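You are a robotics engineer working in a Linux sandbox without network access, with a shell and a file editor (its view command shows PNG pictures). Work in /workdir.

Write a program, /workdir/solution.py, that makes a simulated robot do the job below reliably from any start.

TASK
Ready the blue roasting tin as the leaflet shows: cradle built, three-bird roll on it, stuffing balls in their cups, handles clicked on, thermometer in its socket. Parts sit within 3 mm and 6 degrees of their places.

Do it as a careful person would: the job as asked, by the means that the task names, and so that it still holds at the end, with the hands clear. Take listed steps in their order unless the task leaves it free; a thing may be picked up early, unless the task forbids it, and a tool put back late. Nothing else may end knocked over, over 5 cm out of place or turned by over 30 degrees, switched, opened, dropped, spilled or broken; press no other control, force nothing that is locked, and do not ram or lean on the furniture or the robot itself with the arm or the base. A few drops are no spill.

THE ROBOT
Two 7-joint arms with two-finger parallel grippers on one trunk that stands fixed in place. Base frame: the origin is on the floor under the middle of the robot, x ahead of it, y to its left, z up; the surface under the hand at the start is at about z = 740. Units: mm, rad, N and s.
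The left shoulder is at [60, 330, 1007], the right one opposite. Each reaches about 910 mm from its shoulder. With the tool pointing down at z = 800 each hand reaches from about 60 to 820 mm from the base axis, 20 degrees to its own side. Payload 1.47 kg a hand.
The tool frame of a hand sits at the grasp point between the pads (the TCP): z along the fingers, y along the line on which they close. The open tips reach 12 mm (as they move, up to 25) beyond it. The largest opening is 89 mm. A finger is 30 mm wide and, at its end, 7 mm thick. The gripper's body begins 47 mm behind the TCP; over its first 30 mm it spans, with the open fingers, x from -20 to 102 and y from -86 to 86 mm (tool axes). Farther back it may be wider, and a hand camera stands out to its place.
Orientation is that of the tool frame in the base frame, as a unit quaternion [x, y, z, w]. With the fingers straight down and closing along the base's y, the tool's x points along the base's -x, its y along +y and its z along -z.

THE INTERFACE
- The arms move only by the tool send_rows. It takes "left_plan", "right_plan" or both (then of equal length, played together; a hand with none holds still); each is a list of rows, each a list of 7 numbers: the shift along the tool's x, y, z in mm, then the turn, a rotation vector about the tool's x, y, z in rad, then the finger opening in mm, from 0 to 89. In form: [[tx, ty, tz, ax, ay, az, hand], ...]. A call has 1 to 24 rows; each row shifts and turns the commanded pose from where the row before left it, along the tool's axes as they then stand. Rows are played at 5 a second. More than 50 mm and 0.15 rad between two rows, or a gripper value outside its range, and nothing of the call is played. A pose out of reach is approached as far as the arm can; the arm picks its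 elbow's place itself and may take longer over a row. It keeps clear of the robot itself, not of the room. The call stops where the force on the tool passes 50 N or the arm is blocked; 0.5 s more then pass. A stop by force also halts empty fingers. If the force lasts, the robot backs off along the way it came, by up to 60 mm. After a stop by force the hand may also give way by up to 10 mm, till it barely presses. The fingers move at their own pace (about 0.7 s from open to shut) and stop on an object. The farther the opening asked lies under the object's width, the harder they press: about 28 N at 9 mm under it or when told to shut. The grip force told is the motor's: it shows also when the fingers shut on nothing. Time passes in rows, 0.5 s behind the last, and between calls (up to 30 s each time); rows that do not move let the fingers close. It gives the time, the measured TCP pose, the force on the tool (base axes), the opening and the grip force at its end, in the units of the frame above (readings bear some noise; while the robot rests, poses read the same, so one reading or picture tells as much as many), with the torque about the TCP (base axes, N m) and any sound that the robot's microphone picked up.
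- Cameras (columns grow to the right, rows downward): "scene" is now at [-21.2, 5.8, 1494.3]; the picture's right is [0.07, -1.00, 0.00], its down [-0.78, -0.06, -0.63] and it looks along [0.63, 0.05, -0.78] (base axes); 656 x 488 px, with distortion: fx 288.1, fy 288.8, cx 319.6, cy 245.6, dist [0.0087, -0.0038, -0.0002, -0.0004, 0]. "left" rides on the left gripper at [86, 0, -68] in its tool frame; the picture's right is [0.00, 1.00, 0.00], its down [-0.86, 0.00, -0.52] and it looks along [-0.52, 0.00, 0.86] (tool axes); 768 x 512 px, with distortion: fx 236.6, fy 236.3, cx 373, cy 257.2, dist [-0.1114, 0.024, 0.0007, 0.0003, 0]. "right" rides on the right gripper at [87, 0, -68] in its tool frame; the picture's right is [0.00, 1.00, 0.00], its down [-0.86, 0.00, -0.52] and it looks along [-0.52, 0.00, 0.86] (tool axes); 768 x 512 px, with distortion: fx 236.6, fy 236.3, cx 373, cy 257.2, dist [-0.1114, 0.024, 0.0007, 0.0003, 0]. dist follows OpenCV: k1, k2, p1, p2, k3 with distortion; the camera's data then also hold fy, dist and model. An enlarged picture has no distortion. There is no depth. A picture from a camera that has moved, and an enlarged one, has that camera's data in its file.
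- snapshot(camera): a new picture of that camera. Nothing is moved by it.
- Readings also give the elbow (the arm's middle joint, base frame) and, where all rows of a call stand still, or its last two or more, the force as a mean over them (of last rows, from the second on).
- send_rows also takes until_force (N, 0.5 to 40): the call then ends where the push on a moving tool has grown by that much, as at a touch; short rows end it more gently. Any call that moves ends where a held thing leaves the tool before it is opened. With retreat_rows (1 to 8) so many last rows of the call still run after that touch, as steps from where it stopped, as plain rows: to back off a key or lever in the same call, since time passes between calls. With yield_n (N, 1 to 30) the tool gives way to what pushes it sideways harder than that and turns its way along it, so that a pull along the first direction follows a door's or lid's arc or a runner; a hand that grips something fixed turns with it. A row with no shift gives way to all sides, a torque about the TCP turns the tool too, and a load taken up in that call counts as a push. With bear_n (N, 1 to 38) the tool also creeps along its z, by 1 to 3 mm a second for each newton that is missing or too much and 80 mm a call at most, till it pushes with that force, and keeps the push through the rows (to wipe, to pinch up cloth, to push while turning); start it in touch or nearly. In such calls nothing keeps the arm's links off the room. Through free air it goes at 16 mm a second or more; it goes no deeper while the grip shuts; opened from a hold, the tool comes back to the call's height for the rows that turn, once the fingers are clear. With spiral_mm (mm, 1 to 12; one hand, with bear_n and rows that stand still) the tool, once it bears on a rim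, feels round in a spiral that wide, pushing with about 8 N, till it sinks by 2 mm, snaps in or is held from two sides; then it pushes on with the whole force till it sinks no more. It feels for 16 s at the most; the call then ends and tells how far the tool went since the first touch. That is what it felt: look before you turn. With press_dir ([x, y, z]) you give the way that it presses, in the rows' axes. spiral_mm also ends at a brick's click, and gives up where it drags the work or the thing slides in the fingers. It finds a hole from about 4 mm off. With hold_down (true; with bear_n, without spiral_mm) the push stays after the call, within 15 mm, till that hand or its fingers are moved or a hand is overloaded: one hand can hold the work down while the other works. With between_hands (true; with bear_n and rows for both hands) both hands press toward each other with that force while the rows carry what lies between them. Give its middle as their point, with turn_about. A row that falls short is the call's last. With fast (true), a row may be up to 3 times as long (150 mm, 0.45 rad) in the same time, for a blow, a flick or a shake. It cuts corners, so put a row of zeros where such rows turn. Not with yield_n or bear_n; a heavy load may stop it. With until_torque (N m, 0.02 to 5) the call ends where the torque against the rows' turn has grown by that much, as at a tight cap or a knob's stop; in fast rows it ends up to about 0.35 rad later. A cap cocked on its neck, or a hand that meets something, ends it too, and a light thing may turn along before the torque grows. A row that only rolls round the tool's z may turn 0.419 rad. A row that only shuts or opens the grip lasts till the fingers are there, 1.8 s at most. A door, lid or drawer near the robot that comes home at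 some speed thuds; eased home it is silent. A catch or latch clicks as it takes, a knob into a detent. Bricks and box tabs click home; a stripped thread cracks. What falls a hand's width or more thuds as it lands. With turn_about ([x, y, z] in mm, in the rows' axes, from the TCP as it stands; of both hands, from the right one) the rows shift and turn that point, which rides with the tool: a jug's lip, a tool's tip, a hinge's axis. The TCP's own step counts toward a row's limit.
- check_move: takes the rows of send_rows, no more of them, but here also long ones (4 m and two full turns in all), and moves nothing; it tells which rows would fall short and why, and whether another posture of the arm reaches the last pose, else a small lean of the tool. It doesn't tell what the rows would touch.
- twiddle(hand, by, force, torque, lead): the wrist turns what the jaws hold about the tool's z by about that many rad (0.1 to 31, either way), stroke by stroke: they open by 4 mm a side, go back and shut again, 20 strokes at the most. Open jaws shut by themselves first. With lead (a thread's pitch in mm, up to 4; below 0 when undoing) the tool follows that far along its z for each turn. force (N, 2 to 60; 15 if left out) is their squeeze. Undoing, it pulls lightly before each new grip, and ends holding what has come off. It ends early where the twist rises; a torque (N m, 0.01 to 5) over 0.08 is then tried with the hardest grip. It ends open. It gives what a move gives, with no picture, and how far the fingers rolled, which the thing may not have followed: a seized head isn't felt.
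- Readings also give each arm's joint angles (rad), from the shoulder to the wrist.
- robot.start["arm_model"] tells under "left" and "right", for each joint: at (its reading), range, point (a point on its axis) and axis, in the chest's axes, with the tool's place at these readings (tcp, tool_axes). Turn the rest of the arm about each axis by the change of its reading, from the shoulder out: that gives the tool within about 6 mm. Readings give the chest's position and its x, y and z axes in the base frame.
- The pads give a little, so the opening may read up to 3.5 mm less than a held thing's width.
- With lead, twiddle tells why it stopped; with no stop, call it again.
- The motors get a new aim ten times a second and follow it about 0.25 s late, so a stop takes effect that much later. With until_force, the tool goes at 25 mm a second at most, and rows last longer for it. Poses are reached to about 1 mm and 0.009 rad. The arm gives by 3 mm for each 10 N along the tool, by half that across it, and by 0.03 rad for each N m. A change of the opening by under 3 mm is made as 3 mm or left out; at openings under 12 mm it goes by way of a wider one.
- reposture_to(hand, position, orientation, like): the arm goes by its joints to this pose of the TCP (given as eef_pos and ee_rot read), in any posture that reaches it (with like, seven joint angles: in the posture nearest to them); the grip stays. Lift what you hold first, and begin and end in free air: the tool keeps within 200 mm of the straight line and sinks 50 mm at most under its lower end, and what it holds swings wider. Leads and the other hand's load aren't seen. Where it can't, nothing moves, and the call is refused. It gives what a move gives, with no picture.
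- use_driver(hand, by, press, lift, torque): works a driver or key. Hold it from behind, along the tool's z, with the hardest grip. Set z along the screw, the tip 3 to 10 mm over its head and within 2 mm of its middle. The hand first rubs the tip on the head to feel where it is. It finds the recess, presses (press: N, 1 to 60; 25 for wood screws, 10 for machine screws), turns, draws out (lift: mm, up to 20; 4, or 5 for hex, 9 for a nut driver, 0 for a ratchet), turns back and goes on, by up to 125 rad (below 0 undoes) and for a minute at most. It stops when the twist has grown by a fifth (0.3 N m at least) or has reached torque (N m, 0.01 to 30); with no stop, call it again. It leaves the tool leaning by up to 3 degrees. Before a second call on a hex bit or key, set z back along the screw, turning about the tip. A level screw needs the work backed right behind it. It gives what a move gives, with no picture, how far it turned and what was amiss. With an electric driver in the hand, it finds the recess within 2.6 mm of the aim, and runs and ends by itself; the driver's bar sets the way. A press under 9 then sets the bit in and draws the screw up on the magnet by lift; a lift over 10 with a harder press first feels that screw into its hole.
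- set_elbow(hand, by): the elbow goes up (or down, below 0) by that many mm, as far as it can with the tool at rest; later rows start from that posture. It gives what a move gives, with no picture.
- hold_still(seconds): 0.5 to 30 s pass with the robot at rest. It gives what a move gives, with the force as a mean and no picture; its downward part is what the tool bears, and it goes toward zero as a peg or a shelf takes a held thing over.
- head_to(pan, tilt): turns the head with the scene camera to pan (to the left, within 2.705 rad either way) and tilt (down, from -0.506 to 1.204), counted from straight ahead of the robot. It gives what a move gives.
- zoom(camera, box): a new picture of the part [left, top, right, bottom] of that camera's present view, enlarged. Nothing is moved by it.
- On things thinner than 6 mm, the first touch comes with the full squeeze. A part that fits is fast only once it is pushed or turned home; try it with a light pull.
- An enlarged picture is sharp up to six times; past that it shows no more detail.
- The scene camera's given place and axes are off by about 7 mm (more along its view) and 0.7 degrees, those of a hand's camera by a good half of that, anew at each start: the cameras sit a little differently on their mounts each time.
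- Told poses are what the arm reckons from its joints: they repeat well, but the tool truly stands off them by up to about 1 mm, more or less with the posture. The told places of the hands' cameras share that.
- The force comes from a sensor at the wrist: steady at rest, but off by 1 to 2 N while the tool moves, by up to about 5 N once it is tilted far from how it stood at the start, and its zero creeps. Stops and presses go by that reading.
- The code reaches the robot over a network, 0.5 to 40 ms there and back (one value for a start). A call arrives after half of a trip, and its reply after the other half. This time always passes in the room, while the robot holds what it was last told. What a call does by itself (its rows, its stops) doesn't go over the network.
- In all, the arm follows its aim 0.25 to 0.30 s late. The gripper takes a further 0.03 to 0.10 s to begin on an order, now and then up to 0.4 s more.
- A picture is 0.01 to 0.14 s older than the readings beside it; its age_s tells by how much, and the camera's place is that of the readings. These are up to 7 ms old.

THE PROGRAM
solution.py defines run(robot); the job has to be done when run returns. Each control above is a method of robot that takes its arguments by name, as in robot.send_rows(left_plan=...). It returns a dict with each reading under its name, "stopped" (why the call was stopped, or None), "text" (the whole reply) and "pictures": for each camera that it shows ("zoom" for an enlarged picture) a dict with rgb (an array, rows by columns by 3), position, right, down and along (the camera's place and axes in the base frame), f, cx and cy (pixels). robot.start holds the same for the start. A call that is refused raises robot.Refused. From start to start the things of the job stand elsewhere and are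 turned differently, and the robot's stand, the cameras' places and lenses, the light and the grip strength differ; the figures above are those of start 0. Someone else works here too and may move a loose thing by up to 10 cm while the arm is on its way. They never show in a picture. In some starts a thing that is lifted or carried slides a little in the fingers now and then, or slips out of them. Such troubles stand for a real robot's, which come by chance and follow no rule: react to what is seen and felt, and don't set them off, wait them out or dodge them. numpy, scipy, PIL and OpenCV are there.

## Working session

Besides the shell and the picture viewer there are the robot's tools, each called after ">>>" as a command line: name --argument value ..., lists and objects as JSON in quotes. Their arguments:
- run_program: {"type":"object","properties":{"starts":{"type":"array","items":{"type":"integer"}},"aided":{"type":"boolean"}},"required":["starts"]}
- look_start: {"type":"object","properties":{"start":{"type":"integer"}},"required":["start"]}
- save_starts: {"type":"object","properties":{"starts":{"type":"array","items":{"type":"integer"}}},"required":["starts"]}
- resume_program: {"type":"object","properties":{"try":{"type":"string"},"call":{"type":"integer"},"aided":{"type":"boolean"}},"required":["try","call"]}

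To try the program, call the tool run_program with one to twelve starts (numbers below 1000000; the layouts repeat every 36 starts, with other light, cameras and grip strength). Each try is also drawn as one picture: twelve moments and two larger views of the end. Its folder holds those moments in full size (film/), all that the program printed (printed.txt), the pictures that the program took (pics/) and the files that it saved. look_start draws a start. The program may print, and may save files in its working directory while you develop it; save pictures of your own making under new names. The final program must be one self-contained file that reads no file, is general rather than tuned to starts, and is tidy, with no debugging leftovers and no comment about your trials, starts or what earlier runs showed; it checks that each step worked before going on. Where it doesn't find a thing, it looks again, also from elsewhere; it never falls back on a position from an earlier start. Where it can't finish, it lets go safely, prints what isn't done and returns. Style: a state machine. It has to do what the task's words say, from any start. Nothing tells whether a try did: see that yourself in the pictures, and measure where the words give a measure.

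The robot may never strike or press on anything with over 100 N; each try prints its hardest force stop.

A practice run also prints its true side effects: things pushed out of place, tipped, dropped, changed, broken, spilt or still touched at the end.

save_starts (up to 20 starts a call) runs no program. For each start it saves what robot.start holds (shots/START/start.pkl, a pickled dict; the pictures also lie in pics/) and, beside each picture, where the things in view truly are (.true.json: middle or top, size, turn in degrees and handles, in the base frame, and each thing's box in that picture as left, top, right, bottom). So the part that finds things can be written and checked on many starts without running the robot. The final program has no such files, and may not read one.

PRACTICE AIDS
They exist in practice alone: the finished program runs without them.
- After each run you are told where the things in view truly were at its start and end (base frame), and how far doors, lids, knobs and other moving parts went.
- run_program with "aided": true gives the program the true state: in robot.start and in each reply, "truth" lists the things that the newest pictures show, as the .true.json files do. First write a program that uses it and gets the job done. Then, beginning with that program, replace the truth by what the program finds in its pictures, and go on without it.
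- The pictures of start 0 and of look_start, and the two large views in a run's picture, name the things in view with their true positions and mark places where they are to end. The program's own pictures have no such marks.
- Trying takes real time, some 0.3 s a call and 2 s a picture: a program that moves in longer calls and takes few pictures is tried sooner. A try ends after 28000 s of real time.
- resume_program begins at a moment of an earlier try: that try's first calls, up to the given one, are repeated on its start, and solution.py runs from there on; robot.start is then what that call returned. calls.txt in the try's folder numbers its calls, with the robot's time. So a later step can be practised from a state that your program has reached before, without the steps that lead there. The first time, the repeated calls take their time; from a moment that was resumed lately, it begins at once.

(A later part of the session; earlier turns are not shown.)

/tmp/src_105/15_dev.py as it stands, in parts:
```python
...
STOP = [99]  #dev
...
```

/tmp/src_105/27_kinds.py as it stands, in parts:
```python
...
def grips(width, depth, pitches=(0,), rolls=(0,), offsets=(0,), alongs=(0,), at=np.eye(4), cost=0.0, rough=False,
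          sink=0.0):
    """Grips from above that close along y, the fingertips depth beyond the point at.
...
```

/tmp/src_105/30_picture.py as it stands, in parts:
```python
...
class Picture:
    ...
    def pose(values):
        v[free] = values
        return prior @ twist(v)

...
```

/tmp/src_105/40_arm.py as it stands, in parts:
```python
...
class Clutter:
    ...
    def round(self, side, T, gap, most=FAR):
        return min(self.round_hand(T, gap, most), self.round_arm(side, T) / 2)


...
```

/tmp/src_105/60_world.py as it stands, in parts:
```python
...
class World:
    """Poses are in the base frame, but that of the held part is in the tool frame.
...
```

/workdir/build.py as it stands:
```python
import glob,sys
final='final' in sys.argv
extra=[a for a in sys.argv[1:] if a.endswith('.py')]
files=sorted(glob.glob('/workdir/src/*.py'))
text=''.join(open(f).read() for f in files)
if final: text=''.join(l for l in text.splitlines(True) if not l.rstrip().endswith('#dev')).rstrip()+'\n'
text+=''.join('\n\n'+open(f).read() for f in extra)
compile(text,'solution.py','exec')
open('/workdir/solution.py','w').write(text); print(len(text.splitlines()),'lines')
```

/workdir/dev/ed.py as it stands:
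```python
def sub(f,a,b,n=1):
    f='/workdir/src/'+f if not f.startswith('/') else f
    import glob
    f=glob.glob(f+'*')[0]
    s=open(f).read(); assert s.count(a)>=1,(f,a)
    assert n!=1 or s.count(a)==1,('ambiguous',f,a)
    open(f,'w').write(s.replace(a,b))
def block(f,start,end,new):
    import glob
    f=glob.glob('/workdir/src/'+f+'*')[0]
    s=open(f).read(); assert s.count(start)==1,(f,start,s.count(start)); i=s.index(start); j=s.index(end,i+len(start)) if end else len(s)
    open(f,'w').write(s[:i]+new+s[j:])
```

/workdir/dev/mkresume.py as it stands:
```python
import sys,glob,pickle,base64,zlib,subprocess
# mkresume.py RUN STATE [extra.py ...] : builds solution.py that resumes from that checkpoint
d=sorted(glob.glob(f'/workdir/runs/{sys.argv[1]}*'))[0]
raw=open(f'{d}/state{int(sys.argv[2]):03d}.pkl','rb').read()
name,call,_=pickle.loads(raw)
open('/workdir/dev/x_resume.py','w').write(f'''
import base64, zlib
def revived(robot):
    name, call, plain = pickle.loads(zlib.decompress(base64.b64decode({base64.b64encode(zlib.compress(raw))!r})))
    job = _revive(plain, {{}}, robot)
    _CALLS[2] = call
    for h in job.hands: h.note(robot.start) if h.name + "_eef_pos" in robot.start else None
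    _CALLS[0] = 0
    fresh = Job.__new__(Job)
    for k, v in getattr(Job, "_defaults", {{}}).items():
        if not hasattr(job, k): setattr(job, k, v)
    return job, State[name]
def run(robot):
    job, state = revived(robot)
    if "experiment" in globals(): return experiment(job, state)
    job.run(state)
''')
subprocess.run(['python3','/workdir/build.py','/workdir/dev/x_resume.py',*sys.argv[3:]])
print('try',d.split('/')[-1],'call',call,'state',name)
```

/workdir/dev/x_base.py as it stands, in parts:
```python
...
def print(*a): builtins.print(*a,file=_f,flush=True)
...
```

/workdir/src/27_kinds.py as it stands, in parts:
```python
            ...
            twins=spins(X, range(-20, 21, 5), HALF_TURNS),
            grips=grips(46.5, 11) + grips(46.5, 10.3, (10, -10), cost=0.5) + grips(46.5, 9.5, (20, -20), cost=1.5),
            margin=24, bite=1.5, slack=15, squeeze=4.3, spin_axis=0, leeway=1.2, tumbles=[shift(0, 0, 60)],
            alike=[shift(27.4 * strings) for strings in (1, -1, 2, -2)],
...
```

```bash
cd /workdir && cat > dev/x_fall.py <<'EOF'
World.bumps = []
def experiment(job, state):
    hand = job.hand
    print(hand.pose[:3, 3].round(), hand.gap, hand.squeeze, hand.force, hand.stopped)
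    job.robot.hold_still(seconds=2)
EOF
python3 dev/mkresume.py 098_start182 36 dev/x_fall.py; grep -n "roll" runs/098_start182/log.txt | grep "fit roll\|strays\|found roll" | sed -n 1,40p | cut -c1-210
```

```text
2654 lines
try 098_start182 call 288 state RECOVER
95:  found roll (630.8 -238.6 772.3 yaw 89.7 z 0.000 0.000 1.000)
794:  fit roll (630.0 -239.4 772.6 yaw 90.1 z 0.000 0.007 1.000) moved [-0.76  0.82  0.25 -0.    0.41  0.47] proof 0.67
795:  fit roll (630.0 -240.3 772.5 yaw 90.4 z -0.000 0.026 1.000) moved [-1.72  0.82  0.17 -0.    1.5   0.69] proof 0.67
796:  fit roll (630.1 -211.1 773.3 yaw 90.0 z -0.000 -0.009 1.000) moved [27.49  0.92  0.95  0.   -0.51  0.33] proof 0.54
797:  fit roll (630.1 -210.8 773.6 yaw 89.9 z -0.000 -0.017 1.000) moved [27.83  0.89  1.31  0.   -0.96  0.28] proof 0.54
798:  fit roll (629.9 -266.7 772.1 yaw 90.0 z -0.000 -0.006 1.000) moved [-28.13   0.73  -0.21   0.    -0.36   0.31] proof 0.49
799:  fit roll (629.9 -266.5 771.9 yaw 89.9 z -0.000 -0.013 1.000) moved [-27.88   0.76  -0.37   0.    -0.77   0.27] proof 0.49
800:  fit roll (630.0 -184.4 772.9 yaw 90.3 z 0.000 0.008 1.000) moved [54.23  1.2   0.56 -0.    0.47  0.59] proof 0.5
801:  fit roll (629.8 -184.9 772.1 yaw 90.4 z -0.000 0.022 1.000) moved [53.68  1.34 -0.22 -0.    1.28  0.76] proof 0.5
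802:  fit roll (629.7 -294.4 771.5 yaw 89.8 z -0.000 -0.014 1.000) moved [-55.76   0.77  -0.77   0.    -0.78   0.09] proof 0.36
803:  fit roll (630.0 -290.9 769.4 yaw 89.8 z -0.000 -0.089 0.996) moved [-52.3    0.57  -2.93   0.    -5.11   0.11] proof 0.38
808:  fit roll (630.5 -239.3 772.6 yaw 90.1 z 0.000 0.007 1.000) moved [ 0.06 -0.45  0.   -0.    0.   -0.08] proof 0.66
874:strays roll [('(612.0 -160.9 784.4 yaw 89.8 z 0.013 -0.184 0.983)', 0.34), ('(611.7 -188.0 779.1 yaw 89.9 z 0.008 -0.187 0.982)', 0.27), ('(612.7 -137.2 784.7 yaw 88.8 z 0.000 -0.122 0.993)', 0.23)]
896:strays roll [('(611.8 -160.9 784.9 yaw 90.0 z 0.003 -0.182 0.983)', 0.4)]
928:strays roll [('(615.5 -119.5 810.9 yaw 89.5 z -0.005 -0.240 0.971)', 0.38), ('(611.5 -136.4 786.6 yaw 90.4 z -0.002 -0.172 0.985)', 0.36)]
950:strays roll [('(612.0 -160.9 784.8 yaw 90.0 z 0.003 -0.182 0.983)', 0.37), ('(611.8 -133.5 789.6 yaw 89.9 z 0.008 -0.195 0.981)', 0.29)]
972:strays roll [('(611.9 -160.9 784.9 yaw 89.9 z -0.003 -0.187 0.982)', 0.36), ('(611.8 -133.9 789.8 yaw 89.9 z -0.014 -0.187 0.982)', 0.28)]
1002:  found roll (625.2 -169.4 772.3 yaw 78.2 z 0.000 0.000 1.000)
1016:  fit roll (615.3 -166.0 775.0 yaw 82.0 z -0.000 -0.000 1.000) moved [ 1.38 10.46  2.68 -0.   -0.02  3.73] proof 0.18
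1017:  fit roll (618.1 -166.2 779.5 yaw 83.2 z -0.022 -0.133 0.991) moved [ 1.68  7.65  7.2   0.   -7.77  4.99] proof 0.2
1018:  fit roll (621.6 -141.5 776.6 yaw 83.9 z 0.002 0.011 1.000) moved [26.61  9.24  4.32  0.    0.62  5.72] proof 0.17
1019:  fit roll (624.2 -140.5 775.4 yaw 80.0 z 0.026 0.138 0.990) moved [28.12  6.88  3.12  0.    8.06  1.78] proof 0.14
1020:  fit roll (609.0 -197.5 772.3 yaw 86.5 z -0.001 -0.009 1.000) moved [-30.81  10.15   0.02  -0.    -0.49   8.25] proof 0.22
1021:  fit roll (612.5 -191.0 776.4 yaw 84.4 z -0.027 -0.173 0.985) moved [-23.75   8.07   4.14  -0.   -10.08   6.11] proof 0.23
1022:  fit roll (629.1 -114.1 774.5 yaw 85.9 z 0.000 0.002 1.000) moved [54.96  7.48  2.16  0.    0.09  7.65] proof 0.15
1023:  fit roll (628.1 -115.5 778.7 yaw 77.0 z 0.031 0.142 0.989) moved [53.34  8.19  6.42  0.    8.39 -1.24] proof 0.14
1024:  fit roll (607.7 -224.1 772.6 yaw 86.2 z -0.001 -0.005 1.000) moved [-57.12   6.04   0.32   0.    -0.3    8.02] proof 0.21
1025:  fit roll (609.0 -218.6 772.2 yaw 85.0 z -0.023 -0.154 0.988) moved [-51.47   5.9   -0.1   -0.    -8.96   6.75] proof 0.25
1060:strays roll [('(611.8 -161.7 784.4 yaw 90.4 z -0.002 -0.171 0.985)', 0.37), ('(611.1 -136.5 786.7 yaw 91.3 z 0.006 -0.112 0.994)', 0.26)]
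1082:strays roll [('(612.2 -161.6 786.2 yaw 90.2 z 0.008 -0.174 0.985)', 0.4)]
1114:  found roll (627.5 -168.8 772.3 yaw 80.5 z 0.000 0.000 1.000)
1128:  fit roll (618.5 -163.9 777.2 yaw 88.2 z -0.003 -0.026 1.000) moved [ 3.44  9.65  4.93  0.   -1.5   7.66] proof 0.26
1129:  fit roll (620.2 -163.9 779.0 yaw 86.6 z -0.005 -0.048 0.999) moved [ 3.68  8.05  6.66 -0.   -2.79  6.1 ] proof 0.25
1130:  fit roll (621.5 -134.0 771.6 yaw 86.1 z -0.000 -0.004 1.000) moved [33.34 11.71 -0.73  0.   -0.23  5.61] proof 0.25
1131:  fit roll (626.7 -133.6 779.4 yaw 79.1 z -0.012 -0.066 0.998) moved [34.59  6.6   7.06  0.   -3.85 -1.4 ] proof 0.17
1132:  fit roll (617.7 -191.7 772.5 yaw 87.1 z 0.000 0.001 1.000) moved [-24.15   5.85   0.17  -0.     0.04   6.59] proof 0.23
1133:  fit roll (617.4 -189.2 779.9 yaw 86.9 z -0.018 -0.162 0.987) moved [-21.71   6.61   7.62  -0.    -9.4    6.36] proof 0.32
1134:  fit roll (626.9 -103.8 771.0 yaw 82.7 z 0.002 0.014 1.000) moved [64.07 11.38 -1.29  0.    0.81  2.22] proof 0.17
1135:  fit roll (628.8 -110.3 771.7 yaw 77.8 z 0.018 0.097 0.995) moved [57.95  8.38 -0.57 -0.    5.65 -2.63] proof 0.16
1136:  fit roll (616.7 -219.4 776.7 yaw 87.3 z -0.001 -0.011 1.000) moved [-51.61   2.26   4.45   0.    -0.64   6.81] proof 0.24
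```

>>> resume_program --try "098_start182" --call 288

```text
start 182: the program ran to its end; ended at 498 s after 1 calls; force stops 0; side effects: roast roll broken; picture: runs/111_start182/film.png
truly, at the start (base frame, mm): blue roasting tin middle [565.0, 60.0, 758.0], turned -90.0 degrees; cradle frame middle [505.0, 301.0, 791.0], turned -86.0 degrees; cradle frame middle [509.0, 253.0, 791.0], turned -86.0 degrees; cradle rod middle [611.0, 355.0, 759.0], turned -85.0 degrees; cradle rod middle [643.0, 358.0, 759.0], turned -85.0 degrees; cradle rod middle [675.0, 361.0, 759.0], turned -85.0 degrees; cradle rod middle [707.0, 363.0, 759.0], turned -85.0 degrees; cradle rod middle [739.0, 366.0, 759.0], turned -85.0 degrees; three-bird roll middle [629.0, -240.0, 772.0], turned -90.0 degrees; stuffing ball middle [370.0, 68.0, 755.0], turned -7.0 degrees; stuffing ball middle [732.0, -185.0, 755.0], turned 10.0 degrees; stuffing ball middle [539.0, -215.0, 759.0], turned 94.0 degrees; stuffing ball middle [397.0, -317.0, 755.0], turned 36.0 degrees; stuffing ball middle [496.0, -306.0, 759.0], turned 38.0 degrees; stuffing ball middle [313.0, -100.0, 755.0], turned 112.0 degrees; stuffing ball middle [750.0, -302.0, 755.0], turned 52.0 degrees
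truly, at the end (base frame, mm): blue roasting tin middle [565.0, 60.0, 758.0], turned -90.0 degrees; cradle frame middle [565.0, 155.0, 787.0], turned -90.0 degrees; cradle frame middle [565.0, -35.0, 787.0], turned -90.0 degrees; cradle rod middle [565.0, 60.0, 770.0], turned -90.0 degrees; cradle rod middle [586.0, 61.0, 780.0], turned -90.0 degrees; cradle rod middle [544.0, 60.0, 780.0], turned -90.0 degrees; cradle rod middle [607.0, 60.0, 786.0], turned -90.0 degrees; cradle rod middle [524.0, 60.0, 786.0], turned -90.0 degrees; three-bird roll middle [614.0, -161.0, 785.0], turned -90.0 degrees; stuffing ball middle [370.0, 68.0, 755.0], turned -7.0 degrees; stuffing ball middle [732.0, -185.0, 755.0], turned 10.0 degrees; stuffing ball middle [539.0, -215.0, 759.0], turned 94.0 degrees; stuffing ball middle [397.0, -317.0, 755.0], turned 36.0 degrees; stuffing ball middle [496.0, -306.0, 759.0], turned 38.0 degrees; stuffing ball middle [313.0, -100.0, 755.0], turned 112.0 degrees; stuffing ball middle [750.0, -302.0, 755.0], turned 52.0 degrees
[ 603. -111.  900.] 44.5 0.1 [-0.2 -0.6 -0.2] stopped in row 12 (right hand): the held thing left the tool; the commanded pose is now the measured one
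```

```bash
cd /workdir && for r in runs/0[6-9]*_start* runs/10[01]_start*; do grep -H "^slid\|^LOST\|^put back" $r/printed.txt 2>/dev/null; done | sed 's/runs\///; s/\/printed.txt//' | cut -c1-80 > /tmp/sl.txt; cut -d: -f2 /tmp/sl.txt | awk '{print $1,($1=="put"?$3:$2)}' | sort | uniq -c; grep "slid" /tmp/sl.txt | grep -v thermo | cut -c1-75 | tail -n 40; grep -n "def roll_shape" -A22 src/25_parts.py; grep -n "def leaflet_steps" -A22 src/*.py | cut -d- -f3-
```

```text
      2 LOST frame
     10 LOST handle
      9 LOST rod
     12 LOST roll
      3 put roll
     17 slid frame
     19 slid handle
     78 slid rod
     34 slid roll
     12 slid thermometer
098_start194:slid rod [ 0.8 -0.  -1.7  0.  -0.7  0. ]
098_start199:slid rod [ 2.4  0.  -0.2  0.  -2.2  0. ]
098_start199:slid rod [ 1.8 -0.  -0.9 -0.  -1.7  0. ]
098_start204:slid rod [ 3.5  0.  -0.1  0.  -3.2  0. ]
098_start204:slid rod [ 3.1  0.   0.8  0.  -2.5  0. ]
098_start204:slid roll [-0.2  0.   9.4  0.   0.3 -0. ]
098_start209:slid frame [-1.1  0.  -2.5  0.  -1.5 -0. ]
098_start209:slid handle [-0.2  0.   4.5 -0.  -1.1  0. ]
098_start215:slid roll [-0.7  0.   3.9  0.  -3.6  0. ]
100_start217:slid roll [ 0.3 -0.   1.2  0.  -0.8 -0. ]
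100_start217:slid roll [ 1.5 -0.   5.   0.  -1.4 -0. ]
100_start217:slid handle [-1.1  0.   3.2 -0.   1.3 -0. ]
100_start219:slid rod [ 2.2 -0.   4.8 -0.   0.4  0. ]
100_start219:slid roll [ 0.3  0.   0.9  0.  -0.7  0. ]
100_start220:slid rod [ 2.   0.   1.9  0.  -3.   0. ]
100_start220:slid rod [ 1.  -0.  -0.6 -0.  -0.6 -0. ]
100_start220:slid roll [ 1.6  0.   4.4 -0.   1.1  0. ]
100_start222:slid rod [ 2.  -0.   0.6 -0.  -1.4  0. ]
100_start223:slid rod [ 1.9 -0.   0.7  0.  -2.7 -0. ]
100_start223:slid roll [-1.   0.  -0.1 -0.  -4.2  0. ]
100_start229:slid rod [ 2.9 -0.   1.6  0.  -3.8 -0. ]
100_start229:slid rod [-2.3  0.  -2.9 -0.   2.2  0. ]
100_start229:slid rod [ 1.5  0.  -0.1  0.  -2.4 -0. ]
100_start229:slid handle [ 1.3 -0.  -2.2 -0.  -0.5  0. ]
100_start231:slid rod [ 1.4 -0.  -0.4 -0.  -0.1  0. ]
100_start231:slid rod [ 0.6 -0.  -1.8 -0.   0.4 -0. ]
100_start231:slid rod [ 0.7 -0.  -1.1 -0.   0.4 -0. ]
100_start231:slid rod [ 0.4 -0.  -2.1 -0.   0.5 -0. ]
100_start233:slid frame [ 0.1 -0.  -2.5 -0.  -1.5  0. ]
100_start233:slid rod [ 1.5  0.  -0.9  0.  -1.3  0. ]
100_start233:slid rod [ 0.5 -0.  -0.9  0.  -1.7  0. ]
100_start233:slid rod [ 0.2 -0.  -0.9 -0.  -1.3  0. ]
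100_start233:slid rod [ 1.   0.  -0.5  0.  -2.2  0. ]
100_start234:slid rod [ 3.3 -0.   0.6 -0.  -2.8  0. ]
100_start234:slid rod [ 3.2  0.   1.1  0.  -2.7  0. ]
100_start234:slid roll [-0.3 -0.   2.1  0.  -2.4 -0. ]
100_start234:slid roll [ 1.3 -0.   1.8 -0.   4.2  0. ]
100_start236:slid roll [-0.5 -0.  11.   0.   0.5  0. ]
100_start236:slid roll [ 1.  -0.1  7.8  0.   0.1  0. ]
100_start236:slid roll [ 1.1  0.1 -4.3 -0.  -6.  -0.1]
73:def roll_shape():
74-    s = Shape(3.0).cylinder(28.9, -66, 66, ALONG_X, rims=()).cylinder(25.5, -73, 73, ALONG_X, rims=())
75-    s.rounds, s.solids[0, :, 3] = s.rounds[s.rounds[:, 6] > 28], s.solids[0, :, 3] - 1
76-    for x, side in itertools.product((-54.8, -27.4, 0, 27.4, 54.8), (0.9, -0.9)):
77-        s.circle(28.8, x + side, ALONG_X)
78-    return s.cylinder(23.8, -77.5, -73, ALONG_X, rims=(0,)).cylinder(23.8, 73, 77.5, ALONG_X, rims=(1,))
79-
80-
81-def squashed_roll_shape():
82-    s, section = Shape(3.0), np.diag([1, 0.85, 1.0, 1]) @ ALONG_X
83-    for x, radius in ((-77.5, 22.3), (-55, 28.3), (-27.5, 28.3), (0, 28.3), (27.5, 28.3), (55, 28.3), (77.5, 22.3)):
84-        s.circle(radius, x, section)
85-    a = np.radians(np.arange(12) * 30)
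86-    return s.prism(np.c_[24 * np.cos(a), 28 * np.sin(a)], -70, 70, ALONG_X)
87-
88-
89-def tray_shape():
90-    s = Shape(4.0)
91-    for k in (1, -1):
92-        s.line([(-100, k * 119, 11), (100, k * 119, 11)]).line([(k * 119, -100, 11), (k * 119, 100, 11)])
93-    s.skin = np.r_[s.points, s.points * [0.96, 0.96, 0.8]]
94-    return s
95-
src/27_kinds.py:196:def leaflet_steps():
    """The places of all parts, in the leaflet's order. Places in one list may be filled in any order."""
    rods = [Place(ROD, shift(0, y, TIN_FLOOR + z), 14) for y, z in NOTCHES]
    return [[Place(FRAME, shift(x, 0, TIN_FLOOR), 20) for x in (SLOT_X, -SLOT_X)],
            rods[:1], rods[1:3], rods[3:],
            [Place(ROLL, shift(0, 0, TIN_FLOOR + 59.4), 3)],
            [Place(BALL, shift(x, y, TIN_FLOOR + 15.3), 3) for x, y in CUPS],
            [Place(HANDLE, flat(x, 0, TIN_FLOOR + 75.2 + 7.5, 90), 6, 6) for x in (SLOT_X, -SLOT_X)],
            [Place(THERMOMETER, shift(SOCKET_X, 0, TIN_FLOOR + 63.6), 14, 17.4)]]
```

```bash
cd /workdir && grep "roll" /tmp/sl.txt | cut -c1-80; grep -n "^NOTCHES" src/*.py; grep -l "roll" dev/x_*.py | grep -v x_resume | head -20 | tr '\n' ' '
```

```text
060_start31:slid roll [ 0.4 -0.   1.5 -0.  -0.2 -0. ]
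060_start32:LOST roll [499.  19. 900.] 293
060_start32:slid roll [ 0.2  0.   0.2  0.  -0.8  0. ]
060_start32:slid roll [-1.6 -0.  -0.1  0.  -4.4  0. ]
060_start35:slid roll [ 1.4 -0.   1.7 -0.  -4.   0. ]
060_start35:slid roll [ 1.  -0.   0.3 -0.  -1.8  0. ]
060_start35:slid roll [ 3.6 -0.   5.7 -0.1 -9.3 -0. ]
064_start37:slid roll [ 1.  -0.   0.4 -0.  -1.4  0. ]
064_start59:slid roll [-0.2 -0.   1.3 -0.  -1.  -0. ]
064_start69:slid roll [ 0.5 -0.  -0.8 -0.  -0.4  0. ]
064_start71:LOST roll [689. -85. 876.] 276
064_start71:put back roll
064_start71:slid roll [-3.   0.   2.  -0.   4.2 -0. ]
064_start71:slid roll [-0.6  0.   2.  -0.   1.1 -0. ]
064_start71:slid roll [-2.6  0.   1.6  0.   4.5 -0. ]
064_start71:slid roll [ 3.5 -0.   7.4  0.1 -8.6 -0. ]
064_start71:LOST roll [315. 298. 917.] 409
064_start71:slid roll [-0.6 -0.   2.3  0.   4.4  0. ]
064_start71:slid roll [-1.3 -0.   2.4  0.   0.   0. ]
064_start71:LOST roll [ 464. -279.  866.] 489
073_start119:slid roll [  8.1  -0.  -15.8   0.    1.4  -0. ]
073_start119:slid roll [-4.1  0.  10.8  0.  14.5 -0. ]
073_start119:LOST roll [657. 106. 900.] 366
073_start127:slid roll [-1.5 -0.   0.5 -0.   1.2 -0. ]
075_start145:slid roll [-0.6 -0.  -0.7 -0.  -4.2  0. ]
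075_start147:slid roll [-0.7 -0.   1.5  0.  -3.  -0. ]
075_start151:slid roll [ 0.2  0.   0.7  0.  -0.6  0. ]
075_start167:slid roll [-1.   0.  -1.7 -0.  -4.3 -0. ]
075_start178:put back roll
075_start178:LOST roll [ 686. -190.  877.] 416
075_start178:LOST roll [ 690. -191.  875.] 477
098_start182:LOST roll [ 603. -111.  900.] 289
098_start182:LOST roll [ 618. -189.  882.] 420
098_start182:LOST roll [ 621. -174.  876.] 495
098_start204:slid roll [-0.2  0.   9.4  0.   0.3 -0. ]
098_start215:slid roll [-0.7  0.   3.9  0.  -3.6  0. ]
100_start217:slid roll [ 0.3 -0.   1.2  0.  -0.8 -0. ]
100_start217:slid roll [ 1.5 -0.   5.   0.  -1.4 -0. ]
100_start219:slid roll [ 0.3  0.   0.9  0.  -0.7  0. ]
100_start220:slid roll [ 1.6  0.   4.4 -0.   1.1  0. ]
100_start223:slid roll [-1.   0.  -0.1 -0.  -4.2  0. ]
100_start234:slid roll [-0.3 -0.   2.1  0.  -2.4 -0. ]
100_start234:slid roll [ 1.3 -0.   1.8 -0.   4.2  0. ]
100_start236:put back roll
100_start236:slid roll [-0.5 -0.  11.   0.   0.5  0. ]
100_start236:slid roll [ 1.  -0.1  7.8  0.   0.1  0. ]
100_start236:slid roll [ 1.1  0.1 -4.3 -0.  -6.  -0.1]
100_start236:LOST roll [ 313. -161.  863.] 441
100_start236:LOST roll [570.  59. 876.] 529
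src/25_parts.py:7:NOTCHES = [(0, 25.4), (21, 35.9), (-21, 35.9), (41.8, 42.0), (-41.8, 42.0)]
dev/x_base.py dev/x_drop.py 
```

```bash
cd /workdir && cat > /tmp/e4.py <<'EOF'
import sys; sys.path.insert(0,'/workdir/dev')
from ed import *
sub('27','''            grips=grips(46.5, 11) + grips(46.5, 10.3, (10, -10), cost=0.5) + grips(46.5, 9.5, (20, -20), cost=1.5),
''','''            grips=grips(46.5, 16) + grips(46.5, 13.5, (10, -10), cost=1.0) + grips(46.5, 11.3, (20, -20), cost=2.5)
            + grips(46.5, 11, (0, 10, -10), cost=5.0),
''')
EOF
python3 /tmp/e4.py; cat > dev/x_fall.py <<'EOF'
World.bumps = []
STOP[0] = 8
EOF
grep -B3 -m1 '^move.* roll ' runs/098_start182/log.txt | cut -c1-80; python3 dev/mkresume.py 098_start182 34 dev/x_fall.py
```

```text
placed rod [ 0.77  0.12  0.    0.    0.   -0.11]
== CHOOSE
checkpoint 34 call 271
move right roll (630.8 -238.6 784.4 yaw 89.7 z 0.000 -0.000 -1.000) -> (565.1 59
2652 lines
try 098_start182 call 271 state CHOOSE
```

```bash
cd /workdir; diff /tmp/src_105/27_kinds.py src/27_kinds.py; diff -rq /tmp/src_105 src; wc -l solution.py /tmp/final_105.py
```

```text
139c139,140
<             grips=grips(46.5, 11) + grips(46.5, 10.3, (10, -10), cost=0.5) + grips(46.5, 9.5, (20, -20), cost=1.5),
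---
>             grips=grips(46.5, 16) + grips(46.5, 13.5, (10, -10), cost=1.0) + grips(46.5, 11.3, (20, -20), cost=2.5)
>             + grips(46.5, 11, (0, 10, -10), cost=5.0),
Files /tmp/src_105/27_kinds.py and src/27_kinds.py differ
  2652 solution.py
  2544 /tmp/final_105.py
  5196 total
```

>>> resume_program --try "098_start182" --call 271

```text
start 182: the program ran to its end; ended at 1183 s after 399 calls; force stops 0; side effects: roast roll broken; picture: runs/112_start182/film.png
truly, at the start (base frame, mm): blue roasting tin middle [565.0, 60.0, 758.0], turned -90.0 degrees; cradle frame middle [505.0, 301.0, 791.0], turned -86.0 degrees; cradle frame middle [509.0, 253.0, 791.0], turned -86.0 degrees; cradle rod middle [611.0, 355.0, 759.0], turned -85.0 degrees; cradle rod middle [643.0, 358.0, 759.0], turned -85.0 degrees; cradle rod middle [675.0, 361.0, 759.0], turned -85.0 degrees; cradle rod middle [707.0, 363.0, 759.0], turned -85.0 degrees; cradle rod middle [739.0, 366.0, 759.0], turned -85.0 degrees; three-bird roll middle [629.0, -240.0, 772.0], turned -90.0 degrees; stuffing ball middle [370.0, 68.0, 755.0], turned -7.0 degrees; stuffing ball middle [732.0, -185.0, 755.0], turned 10.0 degrees; stuffing ball middle [539.0, -215.0, 759.0], turned 94.0 degrees; stuffing ball middle [397.0, -317.0, 755.0], turned 36.0 degrees; stuffing ball middle [496.0, -306.0, 759.0], turned 38.0 degrees; stuffing ball middle [313.0, -100.0, 755.0], turned 112.0 degrees; stuffing ball middle [750.0, -302.0, 755.0], turned 52.0 degrees
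truly, at the end (base frame, mm): blue roasting tin middle [565.0, 60.0, 758.0], turned -90.0 degrees; cradle frame middle [565.0, 155.0, 787.0], turned -90.0 degrees; cradle frame middle [565.0, -35.0, 787.0], turned -90.0 degrees; cradle rod middle [565.0, 60.0, 770.0], turned -90.0 degrees; cradle rod middle [586.0, 61.0, 780.0], turned -90.0 degrees; cradle rod middle [544.0, 60.0, 780.0], turned -90.0 degrees; cradle rod middle [607.0, 60.0, 786.0], turned -90.0 degrees; cradle rod middle [524.0, 60.0, 786.0], turned -90.0 degrees; three-bird roll middle [296.0, -281.0, 768.0], turned -92.0 degrees; stuffing ball middle [370.0, 68.0, 755.0], turned -7.0 degrees; stuffing ball middle [732.0, -185.0, 755.0], turned 10.0 degrees; stuffing ball middle [539.0, -215.0, 759.0], turned 94.0 degrees; stuffing ball middle [397.0, -317.0, 755.0], turned 36.0 degrees; stuffing ball middle [496.0, -306.0, 759.0], turned 38.0 degrees; stuffing ball middle [313.0, -100.0, 755.0], turned 112.0 degrees; stuffing ball middle [750.0, -302.0, 755.0], turned 52.0 degrees
setback in CARRY the arm was stopped on its way
Setback: the arm was stopped on its way.
LOST roll [ 613. -159.  899.] 18
setback in GRASP the roll isn't where it was
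Setback: the roll isn't where it was.
slid roll [-1.7 -0.   8.8  0.  -5.3 -0. ]
setback in GRASP the roll isn't where it was
Setback: the roll isn't where it was.
setback in LIFT the roll has slipped out of the fingers
Setback: the roll has slipped out of the fingers.
LOST roll [ 320. -282.  863.] 166
setback in LIFT the roll has slipped out of the fingers
Setback: the roll has slipped out of the fingers.
LOST roll [ 313. -284.  869.] 224
setback in LIFT the roll has slipped out of the fingers
Setback: the roll has slipped out of the fingers.
LOST roll [ 302. -279.  867.] 279
setback in LIFT the roll has slipped out of the fingers
Setback: the roll has slipped out of the fingers.
LOST roll [ 302. -283.  863.] 337
setback in GRASP the fingers missed the roll
Setback: the fingers missed the roll.
Stopped because the fingers missed the roll. Not in place: 1 x roll, 8 x ball, 2 x handle, 1 x thermometer.
```

```bash
cd /workdir; head -c 6000 runs/112_start182/log.txt; echo; sed -n 1,200p src/27_kinds.py | sed -n 120,150p
```

```text
    l t 459.5 [583.59  -2.72 915.93] e [-0.11  0.45  0.6  -0.14 -0.08 -0.21] F [ 0.4  0.9 -0.2] M [-0.14  0.06 -0.01] gap 16.0 0.1 q [0.403 0.567 0.218 1.419 -0.124 1.169 0.075]  1.35 times; it has an f, cx and cy of its own
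    r t 459.5 [ 260.41 -450.29 1169.77] e [ 0.41  0.29  0.23 -0.11 -0.11 -0.23] F [-0.2 -0.1  0.1] M [ 0.02 -0.05  0.  ] gap 88.8 0.0 q [-0.536 -0.730 -0.002 2.059 -0.003 1.812 -0.541]  1.35 times; it has an f, cx and cy of its own
== CHOOSE
checkpoint 0 call 271
move right roll (630.8 -238.6 779.4 yaw 89.7 z 0.000 -0.000 -1.000) -> (565.1 59.9 810.5 yaw 89.9 z 0.000 -0.000 -1.000) True
== AIM
play 11 {}
    l t 462.5 [ 519.95  199.96 1100.23] e [-0.05  0.04 -0.23 -0.34 -0.11  0.23] F [ 0.2  0.8 -0.2] M [-0.13  0.04  0.  ] gap 16.0 0.2 q [0.197 0.007 0.077 1.651 0.005 1.485 0.269]  
    l t 464.2 [ 229.65  359.76 1199.93] e [-290.35 -159.76  -99.93    0.11    0.11   -0.34] F [ 0.4  0.6 -0.3] M [-0.11  0.06  0.  ] gap 16.0 0.0 q [-0.166 -0.857 -0.002 2.016 -0.003 1.981 -0.164]  
    r t 466.6 [ 520.51 -200.99 1100.57] e [ 260.51 -249.01   69.43   -0.11   -0.11   -0.23] F [-0.1 -0.1  0.1] M [ 0.01 -0.04 -0.01] gap 88.8 0.2 q [0.216 0.007 0.058 1.648 -0.002 1.489 0.271]  
play 10 {}
    r t 470.0 [ 592.3  -218.1   983.37] e [-0.29 -0.32 -0.31 -0.15  0.07  0.01] F [-0.1 -0.1  0.1] M [ 0.01 -0.04  0.  ] gap 70.0 0.2 q [0.154 0.237 0.061 1.696 -0.017 1.206 -0.510]  
play 10 {}
    r t 472.5 [ 675.79 -238.98  849.37] e [-0.1  -0.04  0.05 -0.24  0.08  0.07] F [-0.2 -0.1  0.2] M [ 0.03 -0.07  0.  ] gap 70.0 0.0 q [0.072 0.630 0.098 1.504 -0.066 1.007 -1.379]  
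    zoom 0 [0, 74, 488, 399]
play 6 {}
    r t 474.3 [ 630.79 -239.38  849.67] e [-0.76 -0.04 -0.25 -0.16  0.16  0.15] F [0.  0.  0.2] M [-0.01 -0.02 -0.01] gap 70.0 0.0 q [0.065 0.482 0.108 1.742 -0.059 0.918 -1.367]  
    zoom 1 [127, 78, 608, 398]
  fit roll (630.1 -239.3 772.3 yaw 90.2 z 0.000 0.007 1.000) moved [-0.7   0.69  0.   -0.    0.39  0.51] proof 0.67
  fit roll (629.9 -240.4 771.4 yaw 90.4 z -0.000 0.027 1.000) moved [-1.83  0.9  -0.94 -0.    1.56  0.76] proof 0.68
  fit roll (630.2 -211.1 773.1 yaw 90.0 z -0.000 -0.009 1.000) moved [27.54  0.75  0.82  0.   -0.54  0.34] proof 0.55
  fit roll (630.3 -211.0 773.2 yaw 90.0 z -0.000 -0.012 1.000) moved [27.62  0.74  0.91  0.   -0.69  0.33] proof 0.55
  fit roll (630.1 -266.5 771.9 yaw 90.0 z -0.000 -0.009 1.000) moved [-27.85   0.58  -0.37   0.    -0.53   0.3 ] proof 0.48
  fit roll (630.1 -266.1 772.0 yaw 89.9 z -0.000 -0.018 1.000) moved [-27.48   0.53  -0.34   0.    -1.04   0.23] proof 0.48
  fit roll (630.1 -184.4 772.9 yaw 90.3 z 0.000 0.009 1.000) moved [54.24  1.05  0.56 -0.    0.52  0.66] proof 0.51
  fit roll (630.0 -184.8 772.2 yaw 90.4 z -0.000 0.021 1.000) moved [53.77  1.15 -0.14 -0.    1.21  0.78] proof 0.5
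  fit roll (630.2 -294.4 772.0 yaw 90.0 z -0.000 -0.009 1.000) moved [-55.77   0.31  -0.27   0.    -0.5    0.31] proof 0.35
  fit roll (630.2 -293.2 770.9 yaw 89.9 z -0.000 -0.040 0.999) moved [-54.58   0.35  -1.43   0.    -2.29   0.23] proof 0.38
== GRASP
play 6 {}
    r t 479.4 [ 629.79 -238.89  811.27] e [ 0.16 -0.35  0.15  0.24 -0.02  0.09] F [-0.1  0.1  0.2] M [-0.01 -0.06  0.  ] gap 70.0 0.1 q [0.072 0.545 0.103 1.761 -0.080 0.843 -1.360]  
    zoom 2 [111, 94, 627, 439]
  fit roll (630.2 -239.5 772.3 yaw 90.0 z 0.000 0.007 1.000) moved [-0.18 -0.05  0.    0.   -0.   -0.14] proof 0.66
play 11 {'until_force': 4}
    r t 482.3 [ 629.89 -239.79  779.37] e [-0.52 -0.25  0.05  0.24 -0.02  0.09] F [-0.1 -0.2  0.2] M [ 0.03 -0.05 -0.01] gap 70.0 0.1 q [0.072 0.602 0.099 1.773 -0.089 0.777 -1.354]  
play 1 {}
    r t 483.3 [ 630.09 -239.69  780.47] e [-0.43 -0.05 -1.05  0.24 -0.02  0.09] F [-0.4 -0.5  2.8] M [ 0.09 -0.04  0.01] gap 47.2 5.0 q [0.072 0.600 0.099 1.772 -0.089 0.778 -1.354]  
play 1 {}
    r t 484.5 [ 630.19 -239.69  780.47] e [-0.38  0.06 -0.92  0.24 -0.02  0.09] F [-0.8 -0.5  2.8] M [ 0.05 -0.04  0.01] gap 47.2 5.9 q [0.072 0.600 0.099 1.772 -0.089 0.778 -1.354]  
held [ 0.43 -0.05  1.05 -0.24  0.02 -0.09]
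    zoom 3 [84, 110, 645, 484]
  fit squashed roll (630.3 -240.2 771.9 yaw 90.1 z -0.001 -0.003 1.000) moved [-0.82 -0.06 -0.42  0.   -0.59 -0.03] proof 0.82
  in hand [-0.47  0.03  1.47 -0.24  0.6  -0.07]
== LIFT
play 6 {}
    r t 486.4 [ 629.89 -239.89  828.97] e [-0.57 -0.24  0.58  0.24 -0.02  0.17] F [-0.2  0.1 -4.1] M [-0.01 -0.07 -0.01] gap 46.5 5.4 q [0.063 0.517 0.110 1.751 -0.079 0.885 -1.361]  
    zoom 4 [84, 110, 645, 484]
  fit squashed roll (630.1 -240.2 820.4 yaw 90.1 z -0.001 0.017 1.000) moved [ 0.14  0.    0.02 -0.    1.15  0.  ] proof 0.8
  in hand [-0.18  0.03  1.45 -0.24 -0.55 -0.06]
  fit squashed roll (630.1 -240.2 820.5 yaw 90.1 z -0.001 0.017 1.000) moved [ 0.14 -0.    0.03 -0.    1.16  0.  ] proof 0.8
  in hand [-0.18  0.03  1.44 -0.24 -0.56 -0.06]
  slid? [0.8 0.8 0.8]
== CARRY
checkpoint 1 call 287
play 24 {}
    r t 489.5 [ 612.99 -159.59  899.47] e [-219.67   46.95  -38.04   -0.16   -0.39   -0.3 ] F [-0.1 -0.2  0.3] M [ 0.01 -0.05 -0.01] gap 45.2 0.1 q [0.164 0.431 0.164 1.670 -0.086 1.052 -1.222] stopped in row 11 (right hand): the held thing left the tool; the commanded pose is now the measured one heard: thud
SETBACK the arm was stopped on its way
== RECOVER
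checkpoint 2 call 288
play 1 {}
    r t 490.3 [ 612.69 -159.39  899.27] e [ 0.19 -0.3   0.72  0.18 -0.12 -0.27] F [ 0.  -0.2  0.1] M [ 0.03 -0.03 -0.01] gap 45.2 0.2 q [0.164 0.431 0.164 1.670 -0.086 1.052 -1.222]  
LOST roll
== INSPECT
checkpoint 3 call 289
play 11 {}
    r t 493.1 [580.3  126.1  915.57] e [-1.52 -1.07  1.03 -0.04  0.11 -0.27] F [0.  0.  0.1] M [ 0.01 -0.03 -0.01] gap 45.2 0.1 q [0.677 0.922 0.096 0.815 -0.079 1.405 0.026]  
    zoom 5 [135, 30, 659, 380]
play 7 {}
    r t 495.1 [583.91  24.22 916.07] e [-0.18 -0.24  0.52  0.03 -0.11 -0.25] F [-0.2 -0.1  0.3] M [ 0.   -0.07  0.  ] gap 45.2 0.1 q [0.543 0.607 0.072 1.342 -0.044 1.196 0.021]  
    zoom 6 [73, 0, 603, 353]
  fit tin (565.8 60.4 739.9 yaw -89.9 z -0.001 -0.000 
                                    (-15, -38), (-30, -28), (-30, -40), (-45, -32), (-45, -48), (-60, -50))
              for grip in grips(8, 5, (pitch,), (0, 12, -12), at=shift(0, 0, z) @ turn(Y, 90), cost=1.0, rough=True)]
ROOM = Kind("table", room_shape(), {}, 360)
LEAFLET = Kind("leaflet", leaflet_shape(), {}, 360)
TIN = Kind("tin", tin_shape(), {"blue": [np.eye(4)]}, 180, "blue", 0.3)
TRAY = Kind("tray", tray_shape(), {"white": [np.eye(4)]}, 90, "white")
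STAND = Kind("stand", stand_shape(), {"brown": [np.eye(4)]}, 0, "brown", 0.5)
FRAME = Kind("frame", frame_shape(), {"rack": [shift(0, 0, 8)]}, 180, proof=0.36, count=2, twins=HALF_TURNS,
             grips=grips(6, 0, (0, 8, 16, -8, -16), at=flat(0, 0, 19, 90)) + POST_GRIPS + EDGE_GRIPS,
             margin=14, slack=14, lays=[np.eye(4), shift(0, 0, 3) @ turn(Y, 90)],
             tumbles=tilted((1, 0), (3, 25), (3, 50), (3, 70), (3.5, 90), (22, 104)))
ROD = Kind("rod", rod_shape(), {"rack": [shift(0, 0, 19.5)], "lines": [shift(0, 0, 6)]}, 180, proof=0.28, count=5,
           twins=spins(X, range(-30, 31, 5), HALF_TURNS),
           grips=grips(6.5, 7, (0, 10, -10), sink=1.5) + grips(6.5, 4.5, (0, 10, -10, 20, -20), cost=2.0, sink=3)
           + grips(6.5, 4.5, (0, 15, -15), alongs=(20, -20, 40, -40, 60, -60), rough=True, sink=3)
           + grips(6.5, 2, (10, -10), alongs=(0, 40, -40), cost=3.0, rough=True, sink=3),
           margin=9, slack=9, spin_axis=0, tumbles=tilted((40, 0), (28, 12), (28, -12)))
ROLL = Kind("roll", roll_shape(), {"meat": [shift(0, 0, 28.3)]}, 180, "meat", 0.3,
            twins=spins(X, range(-20, 21, 5), HALF_TURNS),
            grips=grips(46.5, 16) + grips(46.5, 13.5, (10, -10), cost=1.0) + grips(46.5, 11.3, (20, -20), cost=2.5)
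            + grips(46.5, 11, (0, 10, -10), cost=5.0),
            margin=24, bite=1.5, slack=15, squeeze=4.3, spin_axis=0, leeway=1.2, tumbles=[shift(0, 0, 60)],
            alike=[shift(27.4 * strings) for strings in (1, -1, 2, -2)],
            squashed=Kind("squashed roll", squashed_roll_shape(), {}, 180, proof=0.3, spin_axis=0))
BALL = Kind("ball", Sphere(15.5), {"crust": [shift(0, 0, 15.3)]}, 0, "crust", 0.45, count=8,
            twins=spins(Z, range(0, 360, 15)),
            grips=grips(31, 5, (0, 4, 7, 10, 16, 23, 30, -10), (0, 8, -8), (0, 4, -4))
            + grips(31, 3.5, (0, 4, 7, 10, 20), (15, -15, 21, -21), (0, 4), cost=0.5)
            + grips(31, 5, (38,), rough=True) + grips(31, 3.5, (45, 50, 55), rough=True),
            margin=11, bite=2.6, slack=6, squeeze=2.3, sidestep=(-70, 0, 0), leeway=1.0, tumbles=[shift(0, 0, 50)])
HANDLE = Kind("handle", handle_shape(), {"red": [FACE_UP]}, 180, "red", 0.5, count=2, twins=HALF_TURNS,
```

View /workdir/runs/112_start182/film.png

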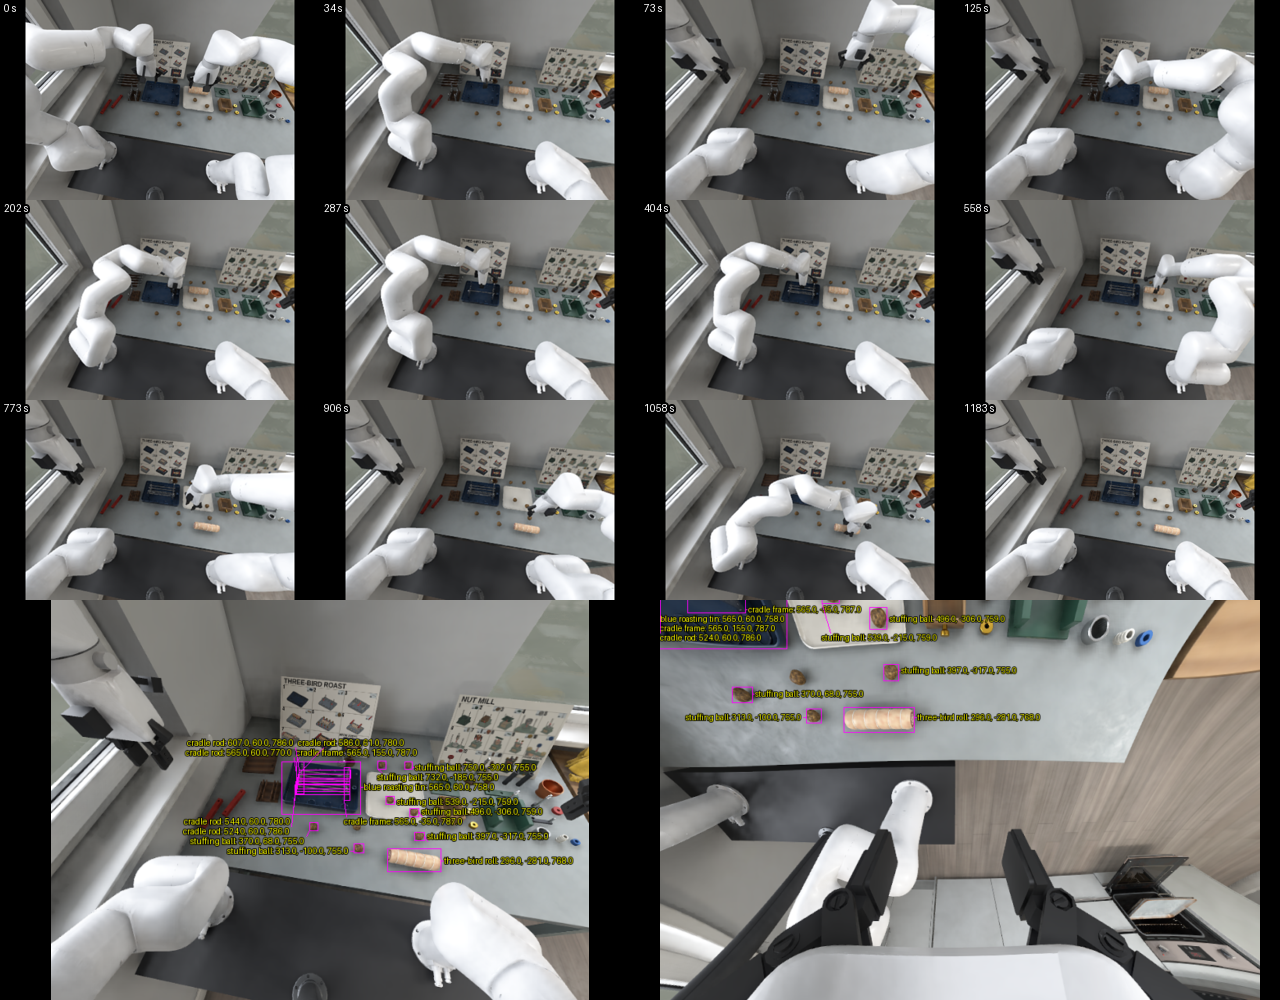

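```bash
cd /workdir; cp /tmp/src_105/27_kinds.py src/; cp /tmp/final_105.py solution.py; python3 -m py_compile solution.py && echo compiled
for f in runs/105_start283/solution.py runs/105_start274/solution.py; do [ -f $f ] && cmp $f solution.py && echo "same as $f"; done
python3 -c "import solution; print(callable(solution.run))"
echo "--- imports"; grep -nE "^(import|from) " solution.py
echo "--- file access / aids / leftovers"; grep -nE "open\(|pickle|np\.load|imread|imwrite|\.save\(|truth|checkpoint|DEBUG|TODO|log\(" solution.py
echo "--- prints"; grep -n "print(" solution.py
echo "--- trial talk"; grep -niE "trial|earlier run|start [0-9]+|run [0-9]+" solution.py; wc -l solution.py
```

```text
compiled
same as runs/105_start283/solution.py
same as runs/105_start274/solution.py
True
--- imports
6:import copy
7:import functools
8:import itertools
9:from collections import Counter
10:from contextlib import suppress
11:from dataclasses import dataclass
12:from enum import Enum, auto
14:import cv2
15:import numpy as np
16:from scipy.optimize import least_squares
17:from scipy.spatial import cKDTree
18:from scipy.spatial.transform import Rotation
--- file access / aids / leftovers
569:        self.tone = cv2.GaussianBlur(np.log(self.rgb.astype(np.float32) + 25), (0, 0), 0.9)
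--- prints
2503:        print(f"Setback: {self.trouble}.")
2539:            print(f"Stopped because {self.trouble}. Not in place: {parts}.")
--- trial talk
2544 solution.py
```

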